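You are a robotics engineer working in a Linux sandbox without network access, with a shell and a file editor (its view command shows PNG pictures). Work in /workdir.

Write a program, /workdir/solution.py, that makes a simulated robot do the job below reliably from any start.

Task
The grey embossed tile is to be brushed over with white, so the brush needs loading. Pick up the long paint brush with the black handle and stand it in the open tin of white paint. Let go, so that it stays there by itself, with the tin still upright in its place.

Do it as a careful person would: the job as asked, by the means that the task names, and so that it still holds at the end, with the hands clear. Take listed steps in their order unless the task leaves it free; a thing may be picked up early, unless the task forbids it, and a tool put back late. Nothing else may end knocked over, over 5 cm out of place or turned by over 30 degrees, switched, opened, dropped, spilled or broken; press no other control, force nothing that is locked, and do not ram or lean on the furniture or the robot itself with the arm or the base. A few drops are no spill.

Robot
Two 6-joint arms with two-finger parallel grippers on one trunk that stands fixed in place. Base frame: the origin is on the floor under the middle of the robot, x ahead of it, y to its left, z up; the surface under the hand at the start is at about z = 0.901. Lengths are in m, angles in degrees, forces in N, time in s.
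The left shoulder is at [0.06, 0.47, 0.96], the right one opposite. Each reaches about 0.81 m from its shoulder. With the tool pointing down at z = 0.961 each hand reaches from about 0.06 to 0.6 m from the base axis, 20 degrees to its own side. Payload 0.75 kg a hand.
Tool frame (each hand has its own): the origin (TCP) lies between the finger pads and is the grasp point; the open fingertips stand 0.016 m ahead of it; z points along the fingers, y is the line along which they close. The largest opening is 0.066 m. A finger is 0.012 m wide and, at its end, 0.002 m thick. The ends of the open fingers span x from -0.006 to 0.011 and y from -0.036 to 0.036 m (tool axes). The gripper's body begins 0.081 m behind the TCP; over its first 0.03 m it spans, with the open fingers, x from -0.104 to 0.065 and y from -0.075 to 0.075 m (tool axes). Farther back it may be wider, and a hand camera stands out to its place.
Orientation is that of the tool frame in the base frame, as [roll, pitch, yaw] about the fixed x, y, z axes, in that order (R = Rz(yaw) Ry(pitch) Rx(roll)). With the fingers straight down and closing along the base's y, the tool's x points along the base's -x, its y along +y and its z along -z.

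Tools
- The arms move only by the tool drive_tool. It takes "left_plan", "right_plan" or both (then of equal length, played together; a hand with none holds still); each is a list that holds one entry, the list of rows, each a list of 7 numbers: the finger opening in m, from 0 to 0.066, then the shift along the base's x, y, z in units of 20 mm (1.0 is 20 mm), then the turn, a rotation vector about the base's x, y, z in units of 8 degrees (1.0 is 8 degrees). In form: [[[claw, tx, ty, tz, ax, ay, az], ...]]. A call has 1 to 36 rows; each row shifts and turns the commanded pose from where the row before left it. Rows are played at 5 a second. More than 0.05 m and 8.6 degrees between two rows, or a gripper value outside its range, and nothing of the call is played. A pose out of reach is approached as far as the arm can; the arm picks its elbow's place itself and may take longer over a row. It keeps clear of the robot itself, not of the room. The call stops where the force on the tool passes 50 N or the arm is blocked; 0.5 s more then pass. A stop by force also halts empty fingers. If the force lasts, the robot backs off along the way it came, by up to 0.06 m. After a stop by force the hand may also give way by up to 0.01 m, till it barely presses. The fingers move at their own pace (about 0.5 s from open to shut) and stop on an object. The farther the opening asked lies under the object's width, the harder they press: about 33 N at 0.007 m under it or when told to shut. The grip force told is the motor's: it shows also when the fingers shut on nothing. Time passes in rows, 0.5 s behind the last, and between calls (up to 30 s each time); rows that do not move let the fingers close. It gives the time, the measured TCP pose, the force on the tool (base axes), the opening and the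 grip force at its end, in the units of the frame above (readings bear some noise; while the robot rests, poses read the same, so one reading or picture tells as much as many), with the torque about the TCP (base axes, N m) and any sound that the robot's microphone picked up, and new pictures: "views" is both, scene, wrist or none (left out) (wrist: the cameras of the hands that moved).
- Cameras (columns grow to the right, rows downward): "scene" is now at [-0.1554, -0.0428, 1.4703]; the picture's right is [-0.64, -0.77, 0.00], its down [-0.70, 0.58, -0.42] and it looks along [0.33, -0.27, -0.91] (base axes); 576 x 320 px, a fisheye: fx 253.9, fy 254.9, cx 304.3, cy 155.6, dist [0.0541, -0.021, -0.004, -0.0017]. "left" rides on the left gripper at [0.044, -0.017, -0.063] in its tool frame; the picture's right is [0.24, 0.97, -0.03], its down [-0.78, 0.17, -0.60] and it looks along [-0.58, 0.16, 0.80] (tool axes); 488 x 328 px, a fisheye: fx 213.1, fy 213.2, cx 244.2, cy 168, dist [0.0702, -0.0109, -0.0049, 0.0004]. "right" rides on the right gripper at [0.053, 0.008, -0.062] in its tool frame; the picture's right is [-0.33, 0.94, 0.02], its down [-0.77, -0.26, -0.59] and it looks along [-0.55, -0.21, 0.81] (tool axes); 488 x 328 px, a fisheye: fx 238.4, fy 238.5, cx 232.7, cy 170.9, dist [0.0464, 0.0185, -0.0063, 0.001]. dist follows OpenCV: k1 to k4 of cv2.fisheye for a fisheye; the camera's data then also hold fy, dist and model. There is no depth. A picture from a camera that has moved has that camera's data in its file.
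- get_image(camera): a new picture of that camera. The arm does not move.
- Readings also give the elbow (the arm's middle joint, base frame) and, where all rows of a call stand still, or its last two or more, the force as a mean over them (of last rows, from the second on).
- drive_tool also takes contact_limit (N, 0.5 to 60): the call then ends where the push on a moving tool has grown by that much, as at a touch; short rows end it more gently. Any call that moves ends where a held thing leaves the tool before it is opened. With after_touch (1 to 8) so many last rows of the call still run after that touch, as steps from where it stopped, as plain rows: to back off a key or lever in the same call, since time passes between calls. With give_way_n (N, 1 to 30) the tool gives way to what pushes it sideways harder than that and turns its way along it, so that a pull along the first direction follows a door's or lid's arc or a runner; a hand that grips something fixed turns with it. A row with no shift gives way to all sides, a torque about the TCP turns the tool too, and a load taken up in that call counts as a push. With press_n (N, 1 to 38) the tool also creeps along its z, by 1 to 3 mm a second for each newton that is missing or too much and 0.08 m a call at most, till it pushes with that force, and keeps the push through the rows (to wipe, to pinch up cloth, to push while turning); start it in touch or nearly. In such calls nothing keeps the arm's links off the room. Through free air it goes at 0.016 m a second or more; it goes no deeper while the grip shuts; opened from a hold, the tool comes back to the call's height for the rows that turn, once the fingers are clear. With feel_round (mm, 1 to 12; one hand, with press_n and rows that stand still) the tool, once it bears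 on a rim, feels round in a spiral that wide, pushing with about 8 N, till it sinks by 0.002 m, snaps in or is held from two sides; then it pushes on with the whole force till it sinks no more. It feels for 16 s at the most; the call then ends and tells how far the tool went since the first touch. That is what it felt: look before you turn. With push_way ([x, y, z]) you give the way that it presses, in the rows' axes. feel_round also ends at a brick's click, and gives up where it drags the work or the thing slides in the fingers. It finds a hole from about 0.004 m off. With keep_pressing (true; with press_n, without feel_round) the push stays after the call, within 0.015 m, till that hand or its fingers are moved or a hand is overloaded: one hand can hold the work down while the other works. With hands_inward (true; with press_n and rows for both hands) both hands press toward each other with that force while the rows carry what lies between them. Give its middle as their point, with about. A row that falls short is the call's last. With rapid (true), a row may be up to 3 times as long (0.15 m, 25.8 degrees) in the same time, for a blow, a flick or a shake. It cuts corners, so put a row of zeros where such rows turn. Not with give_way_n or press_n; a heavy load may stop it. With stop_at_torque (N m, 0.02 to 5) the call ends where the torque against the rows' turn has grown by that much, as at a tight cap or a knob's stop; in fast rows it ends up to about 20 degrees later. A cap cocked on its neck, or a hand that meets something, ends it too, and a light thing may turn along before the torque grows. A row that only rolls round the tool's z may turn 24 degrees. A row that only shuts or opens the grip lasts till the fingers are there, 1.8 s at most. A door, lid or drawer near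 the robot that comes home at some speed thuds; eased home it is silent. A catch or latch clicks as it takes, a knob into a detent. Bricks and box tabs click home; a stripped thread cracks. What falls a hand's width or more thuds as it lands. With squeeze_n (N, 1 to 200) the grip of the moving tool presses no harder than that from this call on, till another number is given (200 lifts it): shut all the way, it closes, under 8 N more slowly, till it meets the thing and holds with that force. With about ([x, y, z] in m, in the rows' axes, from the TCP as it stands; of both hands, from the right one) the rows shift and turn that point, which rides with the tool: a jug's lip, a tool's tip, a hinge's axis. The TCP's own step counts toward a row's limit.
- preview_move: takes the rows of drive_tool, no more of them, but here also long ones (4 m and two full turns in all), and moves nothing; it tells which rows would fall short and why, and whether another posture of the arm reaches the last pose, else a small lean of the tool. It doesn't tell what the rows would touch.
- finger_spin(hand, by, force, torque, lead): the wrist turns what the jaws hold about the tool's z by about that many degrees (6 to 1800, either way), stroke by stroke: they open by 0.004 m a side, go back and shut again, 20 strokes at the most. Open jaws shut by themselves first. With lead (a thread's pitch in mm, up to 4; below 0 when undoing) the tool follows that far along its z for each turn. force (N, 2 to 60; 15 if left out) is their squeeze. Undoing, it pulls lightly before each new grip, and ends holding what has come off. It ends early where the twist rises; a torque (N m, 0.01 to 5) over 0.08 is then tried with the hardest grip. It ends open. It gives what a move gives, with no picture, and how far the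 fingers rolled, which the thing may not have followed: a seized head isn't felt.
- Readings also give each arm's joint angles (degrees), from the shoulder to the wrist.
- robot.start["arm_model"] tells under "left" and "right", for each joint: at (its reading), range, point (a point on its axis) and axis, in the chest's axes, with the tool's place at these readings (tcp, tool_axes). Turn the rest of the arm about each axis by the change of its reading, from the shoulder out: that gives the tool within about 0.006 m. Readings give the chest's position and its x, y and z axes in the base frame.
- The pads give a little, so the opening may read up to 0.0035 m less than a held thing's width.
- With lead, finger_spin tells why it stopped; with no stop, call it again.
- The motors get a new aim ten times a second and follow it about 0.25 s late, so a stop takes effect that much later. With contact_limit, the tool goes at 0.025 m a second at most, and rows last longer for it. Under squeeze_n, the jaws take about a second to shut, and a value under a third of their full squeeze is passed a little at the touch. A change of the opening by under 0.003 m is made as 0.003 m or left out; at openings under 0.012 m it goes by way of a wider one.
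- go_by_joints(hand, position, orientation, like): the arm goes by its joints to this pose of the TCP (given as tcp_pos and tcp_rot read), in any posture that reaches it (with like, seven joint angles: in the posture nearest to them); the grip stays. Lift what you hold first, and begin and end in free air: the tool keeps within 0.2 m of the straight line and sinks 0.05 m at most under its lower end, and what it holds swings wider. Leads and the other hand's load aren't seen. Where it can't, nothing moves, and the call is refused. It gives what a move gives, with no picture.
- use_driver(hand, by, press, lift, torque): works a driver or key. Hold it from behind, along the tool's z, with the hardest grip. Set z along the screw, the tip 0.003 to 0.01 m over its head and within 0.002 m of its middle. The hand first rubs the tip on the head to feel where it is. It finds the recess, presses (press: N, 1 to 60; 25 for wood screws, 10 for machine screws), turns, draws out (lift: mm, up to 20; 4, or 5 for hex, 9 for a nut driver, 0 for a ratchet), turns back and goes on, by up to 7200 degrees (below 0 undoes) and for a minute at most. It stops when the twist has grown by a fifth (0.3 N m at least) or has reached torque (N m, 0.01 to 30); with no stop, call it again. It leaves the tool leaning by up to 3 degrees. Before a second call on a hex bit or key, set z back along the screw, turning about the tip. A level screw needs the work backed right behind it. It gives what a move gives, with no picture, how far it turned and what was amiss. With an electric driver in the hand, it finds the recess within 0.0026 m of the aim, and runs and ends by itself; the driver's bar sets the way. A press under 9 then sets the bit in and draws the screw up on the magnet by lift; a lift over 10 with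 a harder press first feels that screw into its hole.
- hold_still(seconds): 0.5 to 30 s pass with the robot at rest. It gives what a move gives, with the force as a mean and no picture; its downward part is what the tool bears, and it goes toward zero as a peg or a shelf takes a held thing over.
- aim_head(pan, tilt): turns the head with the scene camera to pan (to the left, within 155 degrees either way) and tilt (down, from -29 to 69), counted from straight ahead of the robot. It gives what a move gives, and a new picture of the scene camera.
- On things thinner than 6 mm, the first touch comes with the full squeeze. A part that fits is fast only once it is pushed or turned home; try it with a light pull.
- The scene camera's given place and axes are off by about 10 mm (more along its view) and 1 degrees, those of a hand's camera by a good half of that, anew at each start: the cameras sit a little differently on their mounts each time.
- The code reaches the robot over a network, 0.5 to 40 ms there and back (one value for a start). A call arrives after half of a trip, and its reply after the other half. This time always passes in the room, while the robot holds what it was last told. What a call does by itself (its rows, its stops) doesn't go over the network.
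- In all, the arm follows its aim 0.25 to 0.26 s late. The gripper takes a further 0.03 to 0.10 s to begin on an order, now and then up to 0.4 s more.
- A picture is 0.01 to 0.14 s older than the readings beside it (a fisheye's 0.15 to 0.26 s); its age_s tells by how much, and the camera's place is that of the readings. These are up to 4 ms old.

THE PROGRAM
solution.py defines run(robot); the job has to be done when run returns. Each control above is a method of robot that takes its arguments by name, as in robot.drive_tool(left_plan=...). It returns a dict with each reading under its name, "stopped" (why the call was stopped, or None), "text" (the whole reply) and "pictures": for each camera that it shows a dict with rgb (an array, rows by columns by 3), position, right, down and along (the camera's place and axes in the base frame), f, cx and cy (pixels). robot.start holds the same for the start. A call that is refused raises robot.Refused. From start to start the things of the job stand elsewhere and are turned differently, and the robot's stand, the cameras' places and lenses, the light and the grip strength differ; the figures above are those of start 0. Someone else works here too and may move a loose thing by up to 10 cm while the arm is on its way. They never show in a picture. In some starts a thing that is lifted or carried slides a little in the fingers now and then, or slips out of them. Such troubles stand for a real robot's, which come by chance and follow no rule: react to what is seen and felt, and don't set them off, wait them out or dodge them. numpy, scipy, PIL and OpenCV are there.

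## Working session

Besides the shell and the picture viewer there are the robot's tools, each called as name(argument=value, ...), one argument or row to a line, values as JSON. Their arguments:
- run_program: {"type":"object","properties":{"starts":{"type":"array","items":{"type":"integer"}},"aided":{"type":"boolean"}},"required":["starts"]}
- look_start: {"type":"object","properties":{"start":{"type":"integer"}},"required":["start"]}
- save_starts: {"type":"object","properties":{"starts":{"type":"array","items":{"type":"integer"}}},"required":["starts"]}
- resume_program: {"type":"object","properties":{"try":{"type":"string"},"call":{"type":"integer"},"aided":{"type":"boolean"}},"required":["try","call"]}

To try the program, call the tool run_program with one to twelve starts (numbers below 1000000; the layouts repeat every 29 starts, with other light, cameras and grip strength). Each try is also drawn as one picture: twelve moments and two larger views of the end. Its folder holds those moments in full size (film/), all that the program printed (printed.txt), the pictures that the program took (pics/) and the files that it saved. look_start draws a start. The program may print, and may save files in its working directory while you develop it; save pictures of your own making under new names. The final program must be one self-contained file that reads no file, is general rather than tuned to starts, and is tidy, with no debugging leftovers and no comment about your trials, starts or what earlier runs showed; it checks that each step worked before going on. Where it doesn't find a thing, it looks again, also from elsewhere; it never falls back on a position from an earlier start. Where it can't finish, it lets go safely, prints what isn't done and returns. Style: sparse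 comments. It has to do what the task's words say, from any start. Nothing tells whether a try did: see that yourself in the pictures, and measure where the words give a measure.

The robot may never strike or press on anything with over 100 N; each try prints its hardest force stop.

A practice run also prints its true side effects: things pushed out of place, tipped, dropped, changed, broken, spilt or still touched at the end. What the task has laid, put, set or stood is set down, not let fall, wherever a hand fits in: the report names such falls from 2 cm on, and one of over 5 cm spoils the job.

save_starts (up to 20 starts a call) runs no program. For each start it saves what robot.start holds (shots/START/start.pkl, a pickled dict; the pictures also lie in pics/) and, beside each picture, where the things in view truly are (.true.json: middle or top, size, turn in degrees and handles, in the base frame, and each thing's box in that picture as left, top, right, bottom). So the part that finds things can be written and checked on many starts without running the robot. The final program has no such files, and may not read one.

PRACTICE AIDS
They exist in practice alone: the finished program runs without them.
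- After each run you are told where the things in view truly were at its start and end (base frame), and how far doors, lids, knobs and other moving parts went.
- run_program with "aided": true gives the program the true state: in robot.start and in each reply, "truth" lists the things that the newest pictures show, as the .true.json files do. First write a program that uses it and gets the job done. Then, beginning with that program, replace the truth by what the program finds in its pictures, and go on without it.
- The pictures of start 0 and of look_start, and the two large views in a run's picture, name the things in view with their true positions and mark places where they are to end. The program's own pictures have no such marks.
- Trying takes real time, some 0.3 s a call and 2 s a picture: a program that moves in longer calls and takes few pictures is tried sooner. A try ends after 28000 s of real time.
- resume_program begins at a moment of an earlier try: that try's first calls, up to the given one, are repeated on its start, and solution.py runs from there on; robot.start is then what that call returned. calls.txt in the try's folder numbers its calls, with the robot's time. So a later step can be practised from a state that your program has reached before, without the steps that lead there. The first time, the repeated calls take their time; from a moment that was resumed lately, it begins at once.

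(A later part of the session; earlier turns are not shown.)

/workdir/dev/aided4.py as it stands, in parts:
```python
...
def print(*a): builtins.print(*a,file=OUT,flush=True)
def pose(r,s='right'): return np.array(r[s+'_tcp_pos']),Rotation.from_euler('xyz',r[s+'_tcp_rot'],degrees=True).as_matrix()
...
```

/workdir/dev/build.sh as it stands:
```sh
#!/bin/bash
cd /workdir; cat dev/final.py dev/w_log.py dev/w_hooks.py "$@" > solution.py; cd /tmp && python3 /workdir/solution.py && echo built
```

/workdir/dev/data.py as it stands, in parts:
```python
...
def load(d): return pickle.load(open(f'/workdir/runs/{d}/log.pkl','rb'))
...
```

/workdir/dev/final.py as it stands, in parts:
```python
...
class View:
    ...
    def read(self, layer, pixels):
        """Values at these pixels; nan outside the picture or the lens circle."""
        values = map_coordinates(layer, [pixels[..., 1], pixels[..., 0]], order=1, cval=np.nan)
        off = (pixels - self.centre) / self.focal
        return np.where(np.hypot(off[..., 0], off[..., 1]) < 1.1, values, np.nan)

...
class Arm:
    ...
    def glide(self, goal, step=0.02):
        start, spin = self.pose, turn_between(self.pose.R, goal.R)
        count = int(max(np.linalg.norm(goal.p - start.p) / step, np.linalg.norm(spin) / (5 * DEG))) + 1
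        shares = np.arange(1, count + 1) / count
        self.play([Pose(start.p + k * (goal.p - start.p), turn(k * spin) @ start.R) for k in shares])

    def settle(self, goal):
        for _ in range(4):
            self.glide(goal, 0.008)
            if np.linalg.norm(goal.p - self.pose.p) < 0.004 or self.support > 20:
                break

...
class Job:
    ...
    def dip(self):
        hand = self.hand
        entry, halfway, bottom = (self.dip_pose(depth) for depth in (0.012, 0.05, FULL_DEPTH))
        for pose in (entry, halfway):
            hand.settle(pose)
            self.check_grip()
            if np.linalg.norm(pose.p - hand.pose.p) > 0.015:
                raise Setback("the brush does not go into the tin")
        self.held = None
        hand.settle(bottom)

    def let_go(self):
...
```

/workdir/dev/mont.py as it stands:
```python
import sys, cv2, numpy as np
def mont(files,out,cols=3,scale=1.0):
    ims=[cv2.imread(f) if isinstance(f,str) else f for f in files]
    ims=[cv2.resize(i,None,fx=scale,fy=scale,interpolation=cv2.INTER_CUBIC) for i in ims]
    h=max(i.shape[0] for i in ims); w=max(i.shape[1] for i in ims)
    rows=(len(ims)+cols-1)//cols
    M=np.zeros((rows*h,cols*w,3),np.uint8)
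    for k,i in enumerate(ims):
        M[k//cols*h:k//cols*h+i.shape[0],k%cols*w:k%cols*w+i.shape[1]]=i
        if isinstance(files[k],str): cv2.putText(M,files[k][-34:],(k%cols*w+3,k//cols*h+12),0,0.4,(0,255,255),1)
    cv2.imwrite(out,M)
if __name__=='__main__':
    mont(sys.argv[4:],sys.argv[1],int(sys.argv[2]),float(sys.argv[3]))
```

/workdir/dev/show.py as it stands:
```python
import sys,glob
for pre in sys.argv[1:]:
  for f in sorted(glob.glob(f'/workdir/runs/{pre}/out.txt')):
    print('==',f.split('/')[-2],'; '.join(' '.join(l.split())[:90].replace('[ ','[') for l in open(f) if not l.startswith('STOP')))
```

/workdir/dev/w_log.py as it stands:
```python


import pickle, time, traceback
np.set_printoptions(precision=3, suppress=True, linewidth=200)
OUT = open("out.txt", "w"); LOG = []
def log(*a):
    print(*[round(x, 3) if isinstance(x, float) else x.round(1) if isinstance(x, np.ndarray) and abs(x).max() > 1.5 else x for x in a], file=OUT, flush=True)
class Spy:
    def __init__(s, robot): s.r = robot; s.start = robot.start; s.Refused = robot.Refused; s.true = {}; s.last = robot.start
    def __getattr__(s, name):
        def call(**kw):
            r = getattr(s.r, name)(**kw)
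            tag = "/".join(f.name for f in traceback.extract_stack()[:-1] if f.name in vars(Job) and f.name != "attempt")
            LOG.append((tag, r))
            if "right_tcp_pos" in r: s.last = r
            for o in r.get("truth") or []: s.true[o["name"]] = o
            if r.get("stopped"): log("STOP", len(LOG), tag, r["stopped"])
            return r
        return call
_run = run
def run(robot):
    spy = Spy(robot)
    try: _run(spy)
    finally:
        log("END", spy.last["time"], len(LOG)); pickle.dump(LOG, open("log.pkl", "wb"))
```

View /workdir/runs/012_start74/film.png

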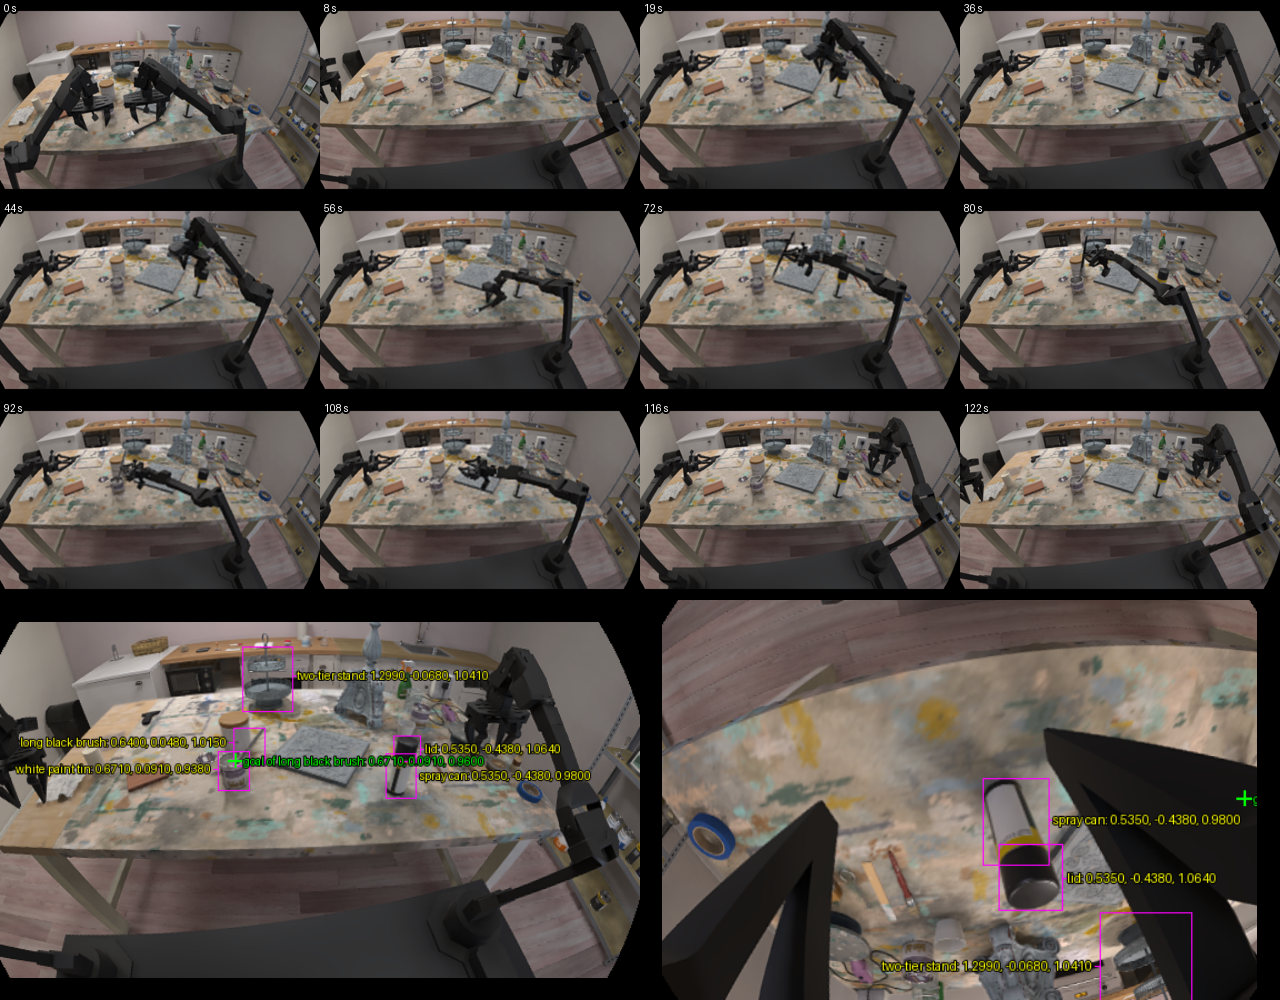

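```bash
cd /workdir && python3 - <<'E'
s=open('dev/final.py').read()
s=s.replace('''    def settle(self, goal):
        for _ in range(4):
            self.glide(goal, 0.008)
            if np.linalg.norm(goal.p - self.pose.p) < 0.004 or self.support > 20:''','''    def settle(self, goal, within=0.004):
        for _ in range(4):
            self.glide(goal, 0.008)
            if np.linalg.norm(goal.p - self.pose.p) < within or self.support > 20:''')
s=s.replace("        hand.settle(bottom)\n","        hand.settle(bottom, within=0.008)\n")
open('dev/final.py','w').write(s)
E
dev/build.sh
```

```text
built
```

resume_program(
  try="010_start39",
  call=21,
  aided=true,
)

```text
start 39: the program ran to its end; ended at 239 s after 127 calls; force stops 0; side effects: none; picture: runs/013_start39/film.png
truly, at the start (base frame, m): long black brush middle [0.449, -0.051, 0.898], turned 134.0 degrees; white paint tin middle [0.576, 0.028, 0.937], turned -85.0 degrees; two-tier stand middle [1.193, 0.039, 1.04], turned 64.0 degrees; glue stick middle [0.611, 0.243, 0.939], turned 51.0 degrees
truly, at the end (base frame, m): long black brush middle [0.552, -0.017, 1.012], turned 63.0 degrees; white paint tin middle [0.576, 0.028, 0.937], turned -85.0 degrees; two-tier stand middle [1.193, 0.039, 1.04], turned 64.0 degrees; pillar candle middle [0.533, 0.616, 0.954], turned -131.0 degrees
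Setback: stopped in row 5 (right hand): the held thing left the tool; the commanded pose is now the measured one.
The brush stands in the tin of white paint.
```

```bash
cd /workdir && python3 dev/show.py '013*' | cut -c1-2500; cat > dev/trace.py <<'E'
import pickle, numpy as np, sys
np.set_printoptions(precision=3, suppress=True, linewidth=200)
L=pickle.load(open(f'/workdir/runs/{sys.argv[1]}/log.pkl','rb'))
for k,(t,r) in list(enumerate(L))[int(sys.argv[2])-1:int(sys.argv[3])]:
    if 'right_tcp_pos' not in r: continue
    tr={o['name']:o for o in r.get('truth') or []}
    b,n=tr.get('long black brush'),tr.get('white paint tin')
    print(k+1,t.split('/')[-1],r['right_tcp_pos'],r['right_ft_force'][2],r['right_gripper_width'],(b['centre'],b['yaw'],b['tilt']) if b else '')
E
python3 dev/trace.py 013_start39 10 75
```

```text
== 013_start39 tin 0.74; side 0.39; spot [498 -27] 131 0.86; grasp (-25, 12, -16, 0) False; look [-23 4 -4] 0.59; grasp (-25, 12, -16, 0) False; look [6 -10 -5] 0.73; grasp (-50, 0, -20, 0) False; look [3 1 -4] 0.7; touch 0.914 15.3; touch 0.912 11.0; touch 0.911 12.3; grip -48; touch 0.91 17.6; laid; stand 0.04 upright 0.74; tin 0.74; side 0.45; spot [420 -88] 130 0.85; look [-20 2 -2] 0.75; look [6 -6 -7] 0.74; look [-3 -1 2] 0.65; touch 0.913 14.0; grip 12; SETBACK 79 attempt stopped in row 5 (right hand): the held thing left the tool; the comman; stand 0.04 upright 0.74; tin 0.73; side 0.44; spot [416 -94] 128 0.84; look [-21 1 -3] 0.77; look [6 -6 -4] 0.74; look [-3 -1 1] 0.66; touch 0.913 11.6; grip 12; tin 0.76; side 0.4; watch 36 slant 25 tip [-40 34 70] 0.62 0.65 true [-40 33 68] 26; watch 2 slant 25 tip [-6 2 28] 0.65 0.65 true [-5 1 24] 25; dip 66 -4 4.8 true [18 4 -89] 25; stand 0.86 upright 0.66; END 239.1 127
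10 pick_up [0.5178, -0.0699, 0.9557] -0.4 0.046 ([0.507, -0.022, 0.898], 131.0, 3)
12 pick_up [0.5492, -0.0732, 0.9338] 6.8 0.046 ([0.507, -0.022, 0.898], 131.0, 3)
14 grip [0.5493, -0.073, 0.9308] 6.0 0.046 ([0.507, -0.022, 0.898], 131.0, 3)
15 grip [0.5479, -0.0741, 0.9239] 5.6 0.046 ([0.507, -0.022, 0.898], 131.0, 3)
16 grip [0.5484, -0.0737, 0.9241] 4.5 0.046 ([0.507, -0.022, 0.898], 131.0, 3)
17 grip [0.5485, -0.0737, 0.9195] 4.9 0.046 ([0.507, -0.022, 0.898], 131.0, 3)
18 grip [0.5483, -0.0739, 0.917] 5.6 0.046 ([0.507, -0.022, 0.898], 131.0, 3)
19 grip [0.5483, -0.0728, 0.9171] 3.8 0.046 ([0.507, -0.022, 0.898], 131.0, 3)
20 grip [0.5488, -0.0724, 0.9158] 6.6 0.046 ([0.507, -0.022, 0.898], 131.0, 3)
21 grip [0.5491, -0.0727, 0.9138] 14.2 0.0462 ([0.507, -0.022, 0.898], 131.0, 3)
22 grip [0.549, -0.0728, 0.9139] 15.3 0.046 ([0.507, -0.022, 0.898], 131.0, 3)
23 grip [0.5486, -0.0729, 0.9122] 5.9 0.0367 ([0.507, -0.022, 0.898], 131.0, 3)
24 grip [0.5486, -0.0729, 0.9123] 5.2 0.0367 ([0.507, -0.022, 0.898], 131.0, 3)
25 grip [0.5488, -0.0726, 0.9123] 11.0 0.0372 ([0.507, -0.022, 0.898], 131.0, 3)
26 grip [0.5487, -0.0725, 0.9106] 7.2 0.0283 ([0.507, -0.022, 0.898], 131.0, 3)
27 grip [0.5489, -0.0723, 0.9107] 12.3 0.0288 ([0.507, -0.022, 0.898], 131.0, 3)
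28 grip [0.5493, -0.0723, 0.9088] 11.7 0.02 ([0.508, -0.021, 0.898], 132.0, 3)
29 grip [0.55, -0.0713, 0.9071] 15.7 0.0107 ([0.51, -0.019, 0.897], 133.0, 2)
30 pick_up [0.5487, -0.0726, 0.9697] -8.9 0.0107 ([0.509, -0.02, 0.96], 133.0, 4)
31 pick_up [0.5164, -0.0984, 1.045] -8.5 0.0107 ([0.478, -0.045, 1.033], 132.0, 8)
32 pick_up [0.3965, -0.1946, 1.2063] -8.5 0.0105 ([0.36, -0.14, 1.191], 130.0, 9)
33 lay_down [0.3273, -0.2485, 1.2082] 13.1 0.0105 ([0.29, -0.196, 1.19], 129.0, 26)
34 lay_down [0.4367, -0.1549, 1.0542] -8.8 0.0105 ([0.399, -0.103, 1.035], 129.0, 27)
35 lay_down [0.4701, -0.1312, 0.9614] 4.9 0.0105 ([0.431, -0.08, 0.942], 130.0, 26)
36 lay_down [0.4705, -0.1307, 0.9591] 5.9 0.0105 ([0.432, -0.079, 0.94], 130.0, 26)
37 lay_down [0.4704, -0.1308, 0.9567] 7.2 0.0105 ([0.432, -0.079, 0.937], 130.0, 26)
38 lay_down [0.4694, -0.1312, 0.9494] -3.9 0.0105 ([0.431, -0.08, 0.93], 130.0, 27)
39 lay_down [0.4703, -0.131, 0.9495] 5.2 0.0105 ([0.432, -0.08, 0.93], 130.0, 27)
40 lay_down [0.4707, -0.1307, 0.9471] 4.9 0.0105 ([0.432, -0.08, 0.928], 130.0, 26)
41 lay_down [0.4707, -0.1313, 0.9441] 5.8 0.0105 ([0.432, -0.08, 0.925], 130.0, 26)
42 lay_down [0.4709, -0.131, 0.9407] 5.8 0.0105 ([0.432, -0.08, 0.921], 130.0, 26)
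43 lay_down [0.4711, -0.1308, 0.9384] 5.3 0.0105 ([0.432, -0.08, 0.919], 130.0, 26)
44 lay_down [0.4709, -0.1311, 0.9348] 5.9 0.0105 ([0.432, -0.08, 0.916], 130.0, 26)
45 lay_down [0.4706, -0.1309, 0.9319] 6.3 0.0105 ([0.432, -0.08, 0.913], 130.0, 26)
46 lay_down [0.4712, -0.1309, 0.9295] 6.8 0.0105 ([0.432, -0.08, 0.911], 130.0, 26)
47 lay_down [0.4715, -0.1306, 0.9268] 7.3 0.0105 ([0.432, -0.08, 0.909], 130.0, 26)
48 lay_down [0.4711, -0.1316, 0.9222] 6.8 0.0105 ([0.432, -0.08, 0.906], 130.0, 26)
49 lay_down [0.4713, -0.1313, 0.9205] 6.9 0.0105 ([0.432, -0.08, 0.906], 130.0, 26)
50 lay_down [0.471, -0.1321, 0.9169] 4.3 0.0105 ([0.432, -0.081, 0.903], 129.0, 26)
51 lay_down [0.4715, -0.1317, 0.9154] 5.0 0.0105 ([0.432, -0.08, 0.902], 130.0, 25)
52 lay_down [0.4715, -0.1318, 0.9125] 6.3 0.0105 ([0.433, -0.08, 0.9], 130.0, 25)
53 lay_down [0.4715, -0.1319, 0.9102] 8.1 0.0105 ([0.433, -0.08, 0.899], 130.0, 25)
54 lay_down [0.4717, -0.1319, 0.9101] 17.6 0.0105 ([0.433, -0.08, 0.899], 130.0, 25)
55 let_go [0.4716, -0.1321, 0.9101] -2.5 0.0455 ([0.428, -0.084, 0.898], 129.0, 3)
56 let_go [0.4704, -0.1327, 0.9636] -8.3 0.0455 ([0.428, -0.084, 0.898], 129.0, 3)
57 let_go [0.4541, -0.1469, 1.0681] -10.8 0.0455 ([0.428, -0.084, 0.898], 129.0, 3)
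58 let_go [0.3383, -0.2417, 1.1976] 11.4 0.0455 ([0.428, -0.084, 0.898], 129.0, 3)
59 let_go [0.2792, -0.4748, 1.2268] 10.8 0.0655 ([0.428, -0.084, 0.898], 129.0, 3)
60 head_view [0.2792, -0.4748, 1.2268] 11.1 0.0655 ([0.428, -0.084, 0.898], 129.0, 3)
62 head_view [0.2792, -0.4748, 1.2268] 11.6 0.0655 ([0.428, -0.084, 0.898], 129.0, 3)
64 pick_up [0.3088, -0.2015, 1.1996] -15.9 0.0655 ([0.428, -0.084, 0.898], 129.0, 3)
65 pick_up [0.4023, -0.1032, 1.0374] -8.0 0.0655 ([0.428, -0.084, 0.898], 129.0, 3)
67 pick_up [0.433, -0.1027, 0.9689] 6.1 0.0455 ([0.428, -0.084, 0.898], 129.0, 3)
69 pick_up [0.4349, -0.098, 0.9305] 6.4 0.0455 ([0.428, -0.084, 0.898], 129.0, 3)
71 grip [0.4347, -0.0981, 0.9266] 5.9 0.0455 ([0.428, -0.084, 0.898], 129.0, 3)
72 grip [0.4348, -0.0981, 0.9236] 6.2 0.0455 ([0.428, -0.084, 0.898], 129.0, 3)
73 grip [0.4341, -0.0986, 0.9198] 5.9 0.0455 ([0.428, -0.084, 0.898], 129.0, 3)
74 grip [0.434, -0.0985, 0.9178] 6.9 0.0455 ([0.428, -0.084, 0.898], 129.0, 3)
75 grip [0.4341, -0.0984, 0.9149] 5.6 0.0455 ([0.428, -0.084, 0.898], 129.0, 3)
```

View /workdir/runs/013_start39/film.png

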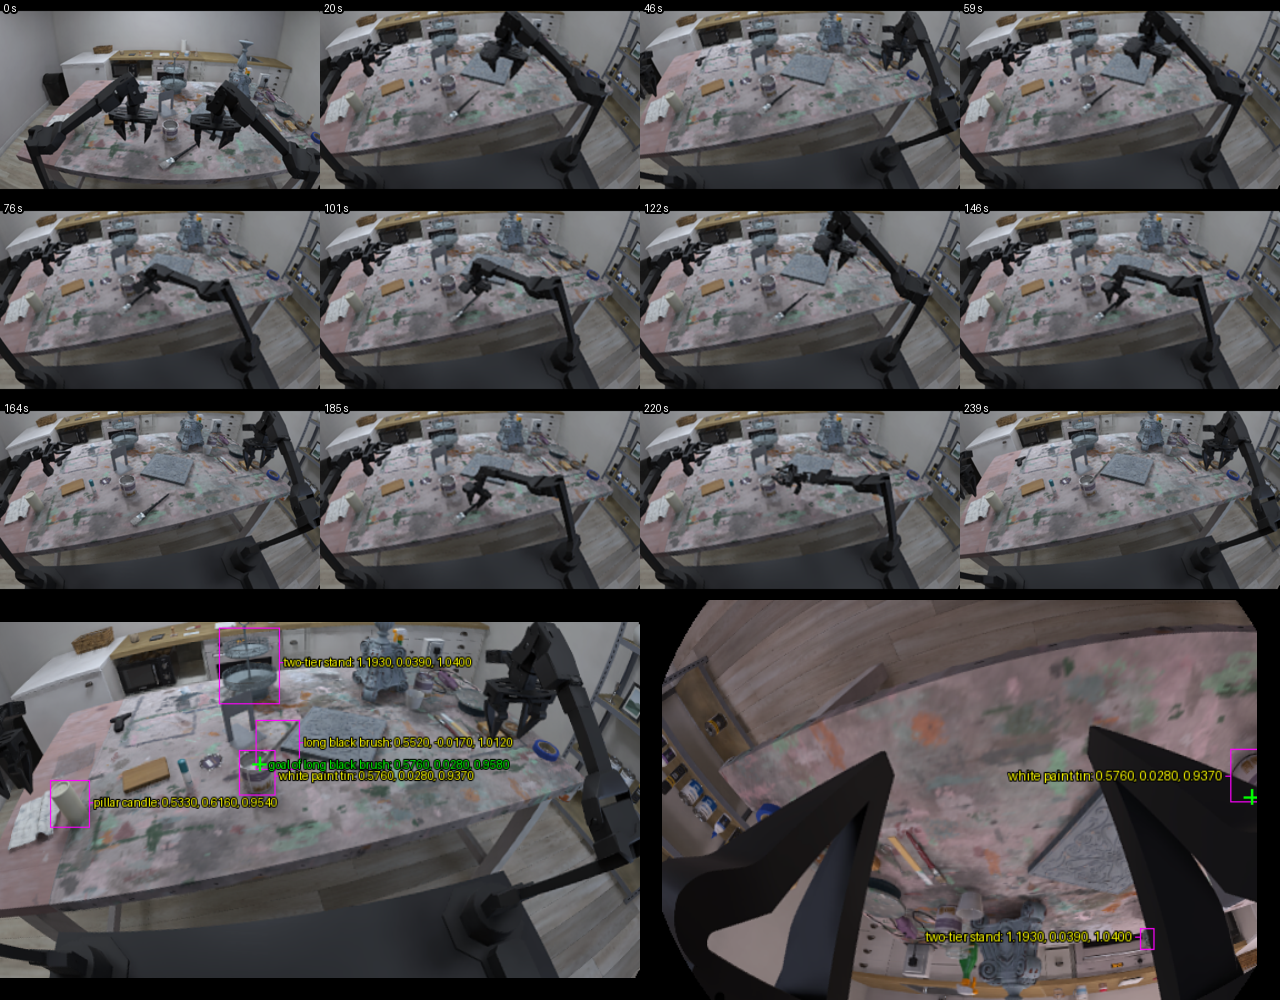

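run_program(
  starts=[58,59,60,61,62,63,65,67,69,71,72,73],
  aided=true,
)

```text
start 58: the program ran to its end; ended at 109 s after 60 calls; force stops 0; side effects: none; picture: runs/014_start58/film.png
truly, at the start (base frame, m): long black brush middle [0.396, -0.308, 0.909], turned 127.0 degrees; white paint tin middle [0.56, -0.033, 0.948], turned -94.0 degrees; two-tier stand middle [1.176, -0.157, 1.051], turned -15.0 degrees; pillar candle middle [0.621, 0.579, 0.964], turned -93.0 degrees
truly, at the end (base frame, m): long black brush middle [0.526, -0.069, 1.023], turned 46.0 degrees; white paint tin middle [0.561, -0.032, 0.948], turned -94.0 degrees; two-tier stand middle [1.176, -0.157, 1.051], turned -15.0 degrees; pillar candle middle [0.621, 0.579, 0.964], turned -93.0 degrees
Setback: the brush is no longer where it was seen.
The brush stands in the tin of white paint.

start 59: the program ran to its end; ended at 168 s after 107 calls; force stops 1, the hardest at 58 N; side effects: brush was dropped, not set down; picture: runs/014_start59/film.png
truly, at the start (base frame, m): long black brush middle [0.345, -0.261, 0.916], turned 106.0 degrees; white paint tin middle [0.571, -0.104, 0.955], turned -97.0 degrees; two-tier stand middle [1.229, -0.385, 1.058], turned 158.0 degrees; pillar candle middle [0.686, 0.512, 0.964], turned -52.0 degrees
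truly, at the end (base frame, m): long black brush middle [0.28, -0.438, 0.921], turned 98.0 degrees; white paint tin middle [0.571, -0.104, 0.955], turned -97.0 degrees; two-tier stand middle [1.229, -0.385, 1.058], turned 158.0 degrees
Setback: the brush is no longer where it was seen.
Setback: stopped in row 4 (right hand): the held thing left the tool; the commanded pose is now the measured one.
Setback: stopped in row 1 (right hand): the force on the tool passed its limit at 58 N (the readings are from after the stop); the commanded pose is now the measured one.
Setback: stopped in row 7 (right hand): the held thing left the tool; the commanded pose is now the measured one.
Not done: the brush has not been stood in the tin, because the brush is to be seen neither in the tin nor on the table.

start 60: the program ran to its end; ended at 78 s after 43 calls; force stops 0; side effects: none; picture: runs/014_start60/film.png
truly, at the start (base frame, m): long black brush middle [0.337, -0.205, 0.901], turned -100.0 degrees; white paint tin middle [0.575, -0.027, 0.941], turned -87.0 degrees; two-tier stand middle [1.094, -0.161, 1.044], turned -102.0 degrees; pillar candle middle [0.568, 0.525, 0.957], turned -86.0 degrees
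truly, at the end (base frame, m): long black brush middle [0.541, -0.066, 1.017], turned 54.0 degrees; white paint tin middle [0.575, -0.027, 0.941], turned -87.0 degrees; two-tier stand middle [1.094, -0.161, 1.044], turned -102.0 degrees; pillar candle middle [0.568, 0.525, 0.957], turned -86.0 degrees
The brush stands in the tin of white paint.

start 61: the program ran to its end; ended at 81 s after 45 calls; force stops 0; side effects: none; picture: runs/014_start61/film.png
truly, at the start (base frame, m): long black brush middle [0.374, -0.322, 0.909], turned 65.0 degrees; white paint tin middle [0.579, -0.026, 0.948], turned -89.0 degrees; two-tier stand middle [1.167, -0.202, 1.051], turned 177.0 degrees; lid middle [0.498, -0.548, 1.027], turned -14.0 degrees; pillar candle middle [0.59, 0.515, 0.957], turned -84.0 degrees; stoneware jar middle [0.498, -0.548, 0.962], turned -14.0 degrees
truly, at the end (base frame, m): long black brush middle [0.551, -0.078, 1.029], turned 62.0 degrees; white paint tin middle [0.579, -0.026, 0.948], turned -89.0 degrees; two-tier stand middle [1.167, -0.202, 1.051], turned 177.0 degrees; lid middle [0.498, -0.548, 1.027], turned -14.0 degrees; stoneware jar middle [0.498, -0.548, 0.962], turned -14.0 degrees; pillar candle middle [0.59, 0.515, 0.957], turned -84.0 degrees
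The brush stands in the tin of white paint.

start 62: the program ran to its end; ended at 107 s after 57 calls; force stops 0; side effects: none; picture: runs/014_start62/film.png
truly, at the start (base frame, m): long black brush middle [0.308, -0.247, 0.899], turned 86.0 degrees; white paint tin middle [0.522, -0.067, 0.938], turned -92.0 degrees; two-tier stand middle [1.067, -0.249, 1.041], turned 58.0 degrees; pillar candle middle [0.553, 0.513, 0.953], turned -90.0 degrees; wooden plaque middle [0.594, 0.315, 0.9], turned -42.0 degrees; glue bottle middle [0.672, -0.152, 0.979], turned -127.0 degrees
truly, at the end (base frame, m): long black brush middle [0.49, -0.126, 1.023], turned 62.0 degrees; white paint tin middle [0.522, -0.067, 0.938], turned -92.0 degrees; two-tier stand middle [1.067, -0.249, 1.041], turned 58.0 degrees; pillar candle middle [0.553, 0.513, 0.953], turned -90.0 degrees
Not done: the brush has not been stood in the tin, because the brush is to be seen neither in the tin nor on the table.

start 63: the program ran to its end; ended at 86 s after 50 calls; force stops 0; side effects: none; picture: runs/014_start63/film.png
truly, at the start (base frame, m): long black brush middle [0.32, -0.203, 0.9], turned 93.0 degrees; white paint tin middle [0.526, -0.014, 0.939], turned -89.0 degrees; two-tier stand middle [1.151, -0.078, 1.042], turned -126.0 degrees; pillar candle middle [0.5, 0.583, 0.95], turned -49.0 degrees; lid middle [0.505, -0.488, 1.018], turned 137.0 degrees; stoneware jar middle [0.505, -0.488, 0.953], turned 137.0 degrees
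truly, at the end (base frame, m): long black brush middle [0.494, -0.052, 1.015], turned 54.0 degrees; white paint tin middle [0.527, -0.013, 0.939], turned -89.0 degrees; two-tier stand middle [1.151, -0.078, 1.042], turned -126.0 degrees; lid middle [0.505, -0.488, 1.018], turned 137.0 degrees; stoneware jar middle [0.505, -0.488, 0.953], turned 137.0 degrees; pillar candle middle [0.5, 0.583, 0.95], turned -49.0 degrees
The brush stands in the tin of white paint.

start 65: the program ran to its end; ended at 80 s after 46 calls; force stops 0; side effects: none; picture: runs/014_start65/film.png
truly, at the start (base frame, m): long black brush middle [0.452, -0.194, 0.9], turned -51.0 degrees; white paint tin middle [0.572, 0.088, 0.939], turned -84.0 degrees; two-tier stand middle [1.115, -0.005, 1.042], turned 89.0 degrees; pillar candle middle [0.525, 0.692, 0.955], turned -138.0 degrees; wooden plaque middle [0.579, 0.453, 0.901], turned -35.0 degrees
truly, at the end (base frame, m): long black brush middle [0.554, 0.04, 1.014], turned 69.0 degrees; white paint tin middle [0.572, 0.088, 0.939], turned -84.0 degrees; two-tier stand middle [1.115, -0.005, 1.042], turned 89.0 degrees; pillar candle middle [0.525, 0.692, 0.955], turned -138.0 degrees; wooden plaque middle [0.579, 0.453, 0.901], turned -35.0 degrees
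The brush stands in the tin of white paint.

start 67: the program ran to its end; ended at 115 s after 76 calls; force stops 0; side effects: none; picture: runs/014_start67/film.png
truly, at the start (base frame, m): long black brush middle [0.424, -0.257, 0.915], turned 45.0 degrees; white paint tin middle [0.586, -0.02, 0.955], turned -83.0 degrees; two-tier stand middle [1.251, -0.055, 1.058], turned 49.0 degrees; pillar candle middle [0.569, 0.529, 0.966], turned -102.0 degrees; wooden plaque middle [0.605, 0.329, 0.917], turned -96.0 degrees
truly, at the end (base frame, m): long black brush middle [0.559, -0.063, 1.03], turned 57.0 degrees; white paint tin middle [0.586, -0.02, 0.955], turned -83.0 degrees; two-tier stand middle [1.251, -0.055, 1.058], turned 49.0 degrees; pillar candle middle [0.569, 0.529, 0.966], turned -102.0 degrees
Setback: the fingers missed the handle.
The brush stands in the tin of white paint.

start 69: the program ran to its end; ended at 112 s after 74 calls; force stops 0; side effects: none; picture: runs/014_start69/film.png
truly, at the start (base frame, m): long black brush middle [0.513, -0.298, 0.906], turned 79.0 degrees; white paint tin middle [0.57, 0.009, 0.946], turned -86.0 degrees; two-tier stand middle [1.222, -0.013, 1.049], turned 167.0 degrees; pillar candle middle [0.579, 0.549, 0.957], turned -44.0 degrees; wooden plaque middle [0.586, 0.378, 0.908], turned -105.0 degrees
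truly, at the end (base frame, m): long black brush middle [0.55, -0.038, 1.02], turned 67.0 degrees; white paint tin middle [0.57, 0.009, 0.946], turned -86.0 degrees; two-tier stand middle [1.222, -0.013, 1.049], turned 167.0 degrees; pillar candle middle [0.579, 0.549, 0.957], turned -44.0 degrees; wooden plaque middle [0.586, 0.378, 0.908], turned -105.0 degrees
The brush stands in the tin of white paint.

start 71: the program ran to its end; ended at 101 s after 59 calls; force stops 0; side effects: none; picture: runs/014_start71/film.png
truly, at the start (base frame, m): long black brush middle [0.404, -0.079, 0.908], turned 88.0 degrees; white paint tin middle [0.563, 0.052, 0.948], turned -91.0 degrees; two-tier stand middle [1.081, -0.037, 1.051], turned -115.0 degrees
truly, at the end (base frame, m): long black brush middle [0.539, 0.001, 1.026], turned 65.0 degrees; white paint tin middle [0.563, 0.052, 0.948], turned -91.0 degrees; two-tier stand middle [1.081, -0.037, 1.051], turned -115.0 degrees
The brush stands in the tin of white paint.

start 72: the program ran to its end; ended at 86 s after 47 calls; force stops 0; side effects: none; picture: runs/014_start72/film.png
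truly, at the start (base frame, m): long black brush middle [0.373, -0.326, 0.907], turned 121.0 degrees; white paint tin middle [0.562, -0.072, 0.947], turned -92.0 degrees; two-tier stand middle [1.131, -0.24, 1.05], turned -72.0 degrees
truly, at the end (base frame, m): long black brush middle [0.532, -0.115, 1.023], turned 56.0 degrees; white paint tin middle [0.562, -0.072, 0.947], turned -92.0 degrees; two-tier stand middle [1.131, -0.24, 1.05], turned -72.0 degrees
The brush stands in the tin of white paint.

start 73: the program ran to its end; ended at 86 s after 48 calls; force stops 0; side effects: none; picture: runs/014_start73/film.png
truly, at the start (base frame, m): long black brush middle [0.466, -0.343, 0.909], turned 98.0 degrees; white paint tin middle [0.59, -0.024, 0.949], turned -91.0 degrees; two-tier stand middle [1.133, -0.133, 1.052], turned -81.0 degrees; pillar candle middle [0.653, 0.493, 0.957], turned -99.0 degrees
truly, at the end (base frame, m): long black brush middle [0.566, -0.07, 1.024], turned 62.0 degrees; white paint tin middle [0.59, -0.024, 0.949], turned -91.0 degrees; two-tier stand middle [1.133, -0.133, 1.052], turned -81.0 degrees
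The brush stands in the tin of white paint.
```

```bash
cd /workdir && python3 dev/show.py '014*' | cut -c1-1600
```

```text
== 014_start58 tin 0.73; side 0.64; spot [399 -340] 126 0.71; look [22 -14 3] 0.66; look [-3 -4 1] 0.69; SETBACK 13 attempt the brush is no longer where it was seen; stand 0.07 upright 0.73; tin 0.75; side 0.66; spot [390 -274] 125 0.81; look [19 -10 4] 0.69; look [-1 -5 -2] 0.7; look [-3 0 3] 0.64; touch 0.925 18.5; grip 19; tin 0.72; side 0.65; watch 29 slant 19 tip [-70 1 51] 0.72 0.68 true [-69 4 48] 20; watch 7 slant 19 tip [-3 3 20] 0.71 0.64 true [-2 5 23] 26; dip 60 10 4.2 true [17 9 -88] 26; stand 0.89 upright 0.6; END 108.8 60
== 014_start59 tin 0.62; side 0.57; spot [365 -304] 107 0.87; look [39 15 3] 0.67; SETBACK 11 attempt the brush is no longer where it was seen; stand 0.12 upright 0.62; tin 0.61; side 0.58; spot [342 -407] 106 0.87; look [46 10 12] 0.67; look [8 -5 -10] 0.64; look [-2 -1 0] 0.61; touch 0.93 20.2; grip 19; SETBACK 32 attempt stopped in row 4 (right hand): the held thing left the tool; the comman; stand 0.06 upright 0.61; tin 0.61; side 0.59; spot [331 -414] 103 0.87; look [47 11 11] 0.64; look [-9 0 8] 0.61; look [-1 -2 -6] 0.6; touch 0.93 27.3; SETBACK 60 attempt stopped in row 1 (right hand): the force on the tool passed its limit a; stand 0.08 upright 0.62; tin 0.61; side 0.59; spot [316 -415] 103 0.88; look [47 9 10] 0.64; look [-8 0 7] 0.62; look [-4 -1 -5] 0.62; touch 0.93 20.5; grip 1; SETBACK 90 attempt stopped in row 7 (right hand): the held thing left the tool; the comman; stand 0.07 upright 0.61; tin 0.62; side 0.61; spot [661 -313] 54 0.44; spot [267 301] -8 0.5; spot [272 335] -1 0.47; spot [251 285] -7 0.51; spot [662 -313] 54 0.45; spot [155 305] -87 0.39; spot [509 -392] -123 0.4; SETBACK 105 attempt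 the brush is to be seen neither in the tin nor on the table; END 168.0 107
== 014_start60 tin 0.75; side 0.47; spot [340 -170] -98 0.8; look [34 -9 -15] 0.74; look [2 4 0] 0.69; look [14 3 -3] 0.56; touch 0.913 17.8; grip 19; tin 0.66; side 0.47; watch 12 slant 23 tip [-45 -3 75] 0.58 0.58 true [-43 0 75] 25; watch 3 slant 23 tip [-10 2 29] 0.61 0.56 true [-8 4 26] 25; dip 61 19 5.4 true [24 7 -89] 26; stand 0.86 upright 0.63; END 78.0 43
== 014_start61 tin 0.79; side 0.65; spot [364 -334] 64 0.86; look [2 -11 -5] 0.64; look [4 -3 2] 0.51; look [0 1 1] 0.43; touch 0.921 18.7; grip 9; tin 0.77; side 0.69; watch 10 slant 23 tip [-58 2 51] 0.61 0.62 true [-55 1 53] 24; watch 3 slant 23 tip [-10 -2 28] 0.58 0.66 true [-6 0 27] 26; dip 60 9 4.2 true [20 6 -89] 26; stand 0.81 upright 0.66; END 80.8 45
== 014_start62 tin 0.74; side 0.51; spot [298 -270] 86 0.89; look [17 -8 -15] 0.81; look [4 -2 -1] 0.71; look [-2 1 1] 0.64; touch 0.91 16.5; grip 21; tin 0.73; side 0.55; watch 20 slant 25 tip [-58 -13 83] 0.68 0.56 true [-52 -4 81] 27; watch 11 slant 26 tip [0 8 26] 0.67 0.6 true [2 9 26] 27; watch 2 slant 25 tip [-6 0 27] 0.65 0.62 true [-3 3 27] 26; dip 61 17 5.1 true [21 5 -89] 26; stand 0.27 upright 0.66; tin 0.67; side 0.47; spot [79 -644] 91 0.47; spot [568 -510] -72 0.41; spot [743 -293] 132 0.47; spot [520 -366] 106 0.44; spot [80 -644] 92 0.45; spot [535 291] -45 0.43; spot [521 -353] 108 0.39; SETBACK 55 attempt the brush is to be seen neither in the tin nor on the table; END 107.1 57
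== 014_start63 tin 0.8; side 0.64; spot [313 -224] 94 0.86; look [5 -6 -15] 0.7; look [-12 8 10] 0.52; look [10 -8 -4] 0.52; touch 0.913 18.6; grip -8; tin 0.79; side 0.65; watch 4 slant 24 tip [-57 3 80] 0.69 0.58 true [-56 -3 79] 26; watch 4 slant 24 tip [-7 -5 27] 0.72 0.66 true [-6 -7 26] 26; dip 64 -8 5.1 true [21 3 -88] 26; stand 0.88 upright 0.74; END 86.1 50
== 014_start65 tin 0.81; side 0.45; spot [452 -194] -50 0.65; look [-18 6 -10] 0.6; look [4 0 2] 0.68; look [0 1 1] 0.64; touch 0.911 13.4; grip 5; tin 0.8; side 0.39; watch 13 slant 28 tip [-48 -7 90] 0.7 0.48 true [-43 -11 88] 30; watch 4 slant 29 tip [-4 3 23] 0.73 0.61 true [-3 -2 24] 26; dip 66 5 3.1 true [19 -1 -88] 25; stand 0.87 upright 0.76; END 79.6 46
== 014_start67 tin 0.67; side 0.72; spot [430 -265] 46 0.88; look [-12 4 8] 0.78; look [-1 7 2] 0.61; look [-2 2 0] 0.58; touch 0.942 7.9; SETBACK 21 attempt the fingers missed the handle; stand 0.09 upright 0.67; tin 0.67; side 0.75; spot [429 -267] 46 0.86; look [-10 5 8] 0.78; look [-2 9 1] 0.61; look [-4 1 0] 0.57; touch 0.923 16.3; grip 12; tin 0.67; side 0.73; watch 33 slant 27 tip [-31 -23 55] 0.78 0.6 true [-30 -25 53] 29; watch 1 slant 27 tip [-5 -2 31] 0.78 0.62 true [-3 -4 26] 28; dip 60 17 3.1 true [29 -3 -89] 31; stand 0.81 upright 0.62; END 115.1 76
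== 014_start69 tin 0.75; side 0.64; spot [488 -301] 79 0.84; look [-20 -22 3] 0.65; look [12 -10 3] 0.6; look [1 -4 6] 0.68; touch 0.913 14.7; grip -62; touch 0.912 10.8; grip 7; tin 0.75; side 0.7; watch 21 slant 30 tip [-40 11 99] 0.73 0.49 true [-36 10 96] 32; watch 7 slant 30 tip [-4 -6 22] 0.73 0.65 true [-1 -4 23] 27; dip 65 7 4.8 true [22 2 -90] 26; stand 0.6 upright 0.67; END 111.6 74
== 014_start71 tin 0.7; side 0.58; spot [416 -110] 89 0.86; look [28 14 -2] 0.7; look [-9 4 7] 0.63; look [3 -1 0] 0.6; touch 0.921 9.9; grip 3; tin 0.73; side 0.6; watch 65 slant 29 tip [-71 -25 139] 0.65 0.46 true [-41 -24 89] 32; watch 55 slant 27 tip [19 0 -21] 0.62 0.6 true [23 -1 -24] 27; watch 9 slant 26 tip [-5 -4 21] 0.66 0.61 true [-4 -1 17] 26; dip 64 3 2.2 true [20 1 -87] 27; stand 0.85 upright 0.65; END 100.5 59
== 014_start72 tin 0.74; side 0.67; spot [367 -337] 120 0.84; look [13 -20 -9] 0.71; look [-8 -3 10] 0.74; look [-2 0 1] 0.64; touch 0.923 16.1; grip 17; tin 0.75; side 0.68; watch 31 slant 20 tip [-59 24 54] 0.7 0.62 true [-58 30 54] 21; watch 9 slant 20 tip [-6 6 27] 0.72 0.61 true [-5 9 29] 26; dip 59 12 5.8 true [20 9 -84] 26; stand 0.75 upright 0.71; END 85.6 47
== 014_start73 tin 0.77; side 0.66; spot [482 -369] 99 0.8; look [11 17 5] 0.65; look [10 3 -1] 0.55; look [-4 -5 -4] 0.56; touch 0.92 14.7; grip 14; tin 0.78; side 0.58; watch 29 slant 26 tip [-32 -16 80] 0.66 0.58 true [-31 -23 75] 27; watch 6 slant 25 tip [-8 -5 27] 0.65 0.6 true [-4 -6 23] 25; dip 59 9 5.2 true [25 0 -89] 27; stand 0.85 upright 0.64; END 86.4 48
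```

View /workdir/runs/014_start59/film.png

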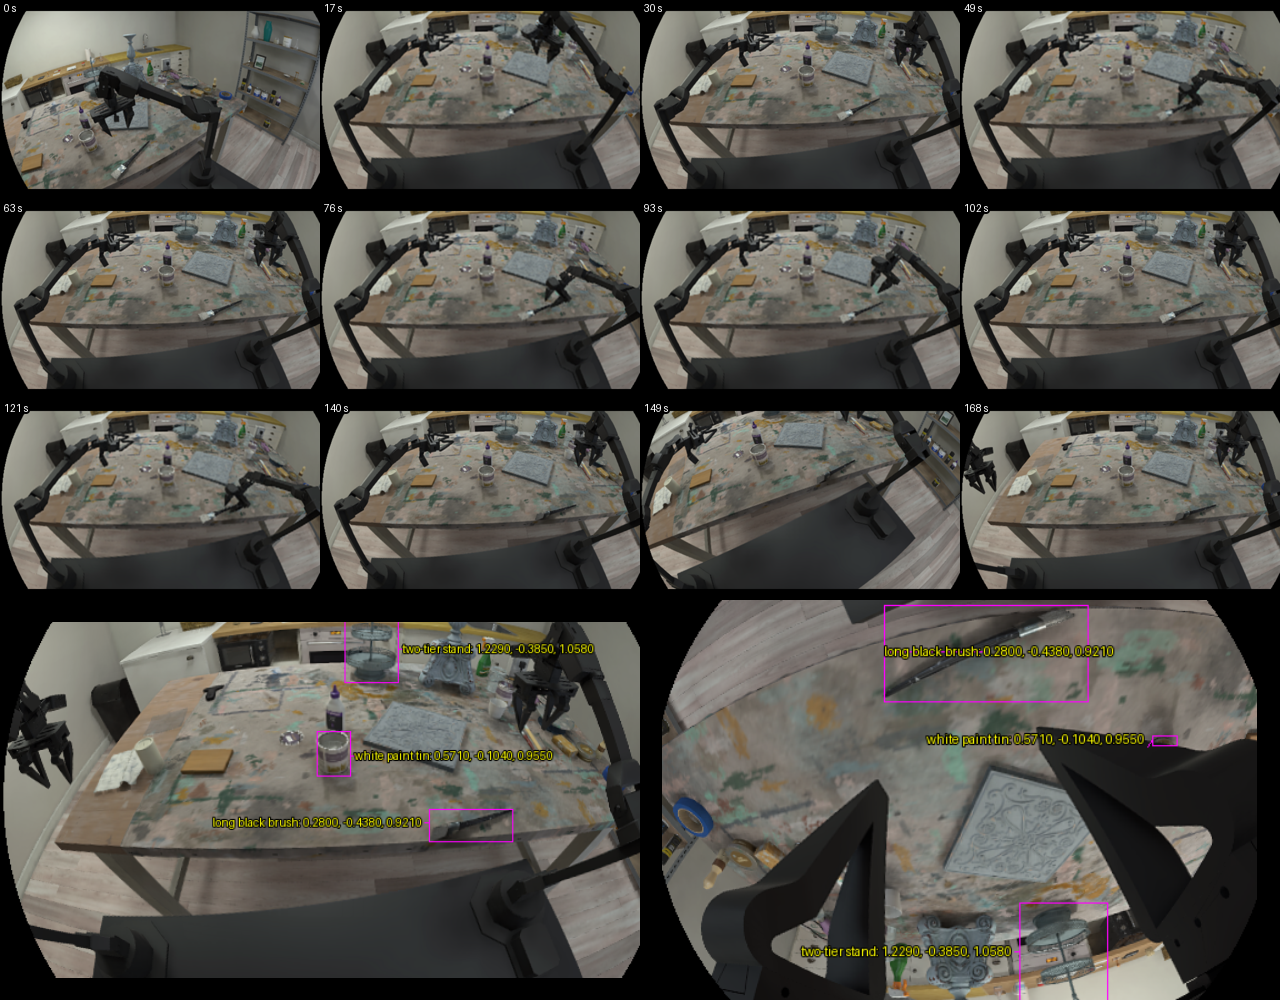

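```bash
cd /workdir && cat dev/sets.py dev/data.py | head -120; python3 dev/trace.py 014_start62 38 50; python3 dev/trace.py 014_start59 50 62;  python3 dev/trace.py 014_start59 84 92
```

```text
import sys,json,glob,os,time; sys.path.insert(0,'/workdir/dev')
from data import *
def scenes(parked=True,starts=True):
    out=[]
    if starts:
        for d in sorted(glob.glob('/workdir/shots/*'),key=lambda s:int(s.split('/')[-1])):
            s=pickle.load(open(f'{d}/start.pkl','rb')); t={o['name']:o for o in json.load(open(f'{d}/pics/000_scene.true.json'))['things']}
            out.append(('s'+d.split('/')[-1],s['pictures']['scene'],t))
    if parked:
        for d in sorted(glob.glob('/workdir/runs/00[459]_*')+glob.glob('/workdir/runs/01[01]_*')):
            d=d.split('/')[-1]; r=get(d,'head'); out.append((d.replace('start',''),r['pictures']['scene'],{o['name']:o for o in r['truth']}))
    return out
def overlay(g,im,v,p,k=1,off=(0,0),col=(0,255,0)):
    u=g['brush_sides'](v,p,np.r_[0,0.0375,0.0755,np.linspace(0.079, 0.289, 30)])
    for q in u.reshape(-1,2): cv2.circle(im,tuple(map(int,(((q-off+.5)*k-.5)*16).round())),14,col,-1,cv2.LINE_AA,4)
    return im
def watches(pats=('009','010')):
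    """per run: name, first scene pic, first left pic, tin (scene estimate), [(left, scene, fit)], last left, last scene"""
    out=[]
    for d in sorted(sum([glob.glob(f'/workdir/runs/{p}*') for p in pats],[])):
        d=d.split('/')[-1]; L=load(d); W=[]; le=[]; sc=[]
        for t,r in L:
            P=r.get('pictures') or {}
            if 'left' in P: le.append(P['left'])
            if 'scene' in P: sc.append(P['scene'])
            if t=='fit': W.append((le[-1],sc[-1],r))
        if W: out.append((d[9:],sc[0],le[0],W[0][2]['tin'],W,le[-1],sc[-1]))
    return out
def crop(pic,u,half,k):
    return cv2.resize(cv2.getRectSubPix(bgr(pic),(2*half+1,2*half+1),(round(u[0]),round(u[1]))),None,fx=k,fy=k,interpolation=cv2.INTER_CUBIC),np.round(u)-half
import pickle,cv2,numpy as np,sys
sys.path.insert(0,'/workdir/dev')
from mont import mont
from scipy.spatial.transform import Rotation
np.set_printoptions(precision=4,suppress=True,linewidth=200)
def load(d): return pickle.load(open(f'/workdir/runs/{d}/log.pkl','rb'))
def get(d,tag): return [r for t,r in load(d) if t==tag][0]
def bgr(p): return np.ascontiguousarray(p['rgb'][...,::-1])
def truth(r,n):
    for o in r.get('truth') or []:
        if o['name']==n: return o
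def rpose(r,s='right'): return np.array(r[s+'_tcp_pos']),Rotation.from_euler('xyz',r[s+'_tcp_rot'],degrees=True).as_matrix()
38 let_go [0.4899, -0.1127, 1.022] 0.5 0.0248 ([0.49, -0.126, 1.023], 62.0, 135)
39 let_go [0.4899, -0.1127, 1.022] 0.3 0.066 ([0.49, -0.126, 1.023], 62.0, 135)
40 let_go [0.4565, -0.1792, 1.0438] -5.9 0.066 ([0.49, -0.126, 1.023], 62.0, 135)
41 let_go [0.4138, -0.2581, 1.1385] -1.8 0.066 ([0.49, -0.126, 1.023], 62.0, 135)
42 let_go [0.4128, -0.258, 1.1876] -9.4 0.066 ([0.49, -0.126, 1.023], 62.0, 135)
43 let_go [0.2782, -0.4702, 1.2303] -14.8 0.066 ([0.49, -0.126, 1.023], 62.0, 135)
44 head_view [0.2778, -0.4704, 1.2306] -13.9 0.066 ([0.49, -0.126, 1.023], 62.0, 135)
46 head_view [0.2778, -0.4704, 1.2306] -15.0 0.066 ([0.49, -0.126, 1.023], 62.0, 135)
48 head_view [0.2778, -0.4704, 1.2306] -14.5 0.066 ([0.49, -0.126, 1.023], 62.0, 135)
49 head_view [0.2778, -0.4704, 1.2306] -14.3 0.066 ([0.49, -0.126, 1.023], 62.0, 135)
50 head_view [0.2778, -0.4704, 1.2307] -15.0 0.066 ([0.49, -0.126, 1.023], 62.0, 135)
50 grip [0.3124, -0.3802, 0.952] 7.3 0.0456 ([0.315, -0.363, 0.916], 103.0, 3)
51 grip [0.3123, -0.3805, 0.9492] 8.0 0.0456 ([0.315, -0.363, 0.916], 103.0, 3)
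52 grip [0.3123, -0.3804, 0.9464] 7.5 0.0456 ([0.315, -0.363, 0.916], 103.0, 3)
53 grip [0.3127, -0.3804, 0.9425] 7.2 0.0456 ([0.315, -0.363, 0.916], 103.0, 3)
54 grip [0.3131, -0.3806, 0.94] 6.6 0.0456 ([0.315, -0.363, 0.916], 103.0, 3)
55 grip [0.3128, -0.3801, 0.9371] 6.8 0.0456 ([0.315, -0.363, 0.916], 103.0, 3)
56 grip [0.3128, -0.38, 0.9345] 7.5 0.0456 ([0.315, -0.363, 0.916], 103.0, 3)
57 grip [0.3132, -0.3799, 0.9311] 8.2 0.0456 ([0.315, -0.363, 0.916], 103.0, 3)
58 grip [0.3134, -0.3801, 0.9303] 17.8 0.046 ([0.315, -0.363, 0.916], 103.0, 3)
59 grip [0.3138, -0.3802, 0.9302] 27.3 0.0465 ([0.315, -0.363, 0.916], 103.0, 3)
60 grip [0.3087, -0.3805, 0.9299] 0.9 0.0167 ([0.302, -0.363, 0.916], 103.0, 3)
61 let_go [0.309, -0.3808, 0.93] 0.1 0.0452 ([0.302, -0.363, 0.916], 103.0, 3)
62 let_go [0.3055, -0.3816, 0.9744] -9.2 0.0458 ([0.302, -0.363, 0.916], 103.0, 3)
84 grip [0.2991, -0.3798, 0.9348] 7.9 0.0458 ([0.302, -0.363, 0.916], 103.0, 3)
85 grip [0.2995, -0.3801, 0.9325] 7.2 0.0458 ([0.302, -0.363, 0.916], 103.0, 3)
86 grip [0.2997, -0.38, 0.93] 9.5 0.0458 ([0.302, -0.363, 0.916], 103.0, 3)
87 grip [0.3001, -0.38, 0.9299] 20.5 0.0464 ([0.302, -0.363, 0.916], 103.0, 3)
88 grip [0.2981, -0.38, 0.9297] 24.1 0.0129 ([0.291, -0.363, 0.916], 104.0, 5)
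89 pick_up [0.2969, -0.3799, 0.9677] -11.6 0.0129 ([0.291, -0.363, 0.954], 103.0, 4)
90 pick_up [0.3003, -0.3803, 1.0705] 1.9 0.0 ([0.28, -0.438, 0.921], 98.0, 82)
91 let_go [0.3005, -0.3807, 1.0706] 2.2 0.0456 ([0.28, -0.438, 0.921], 98.0, 82)
92 let_go [0.3004, -0.3814, 1.1922] -12.9 0.0456 ([0.28, -0.438, 0.921], 98.0, 82)
```

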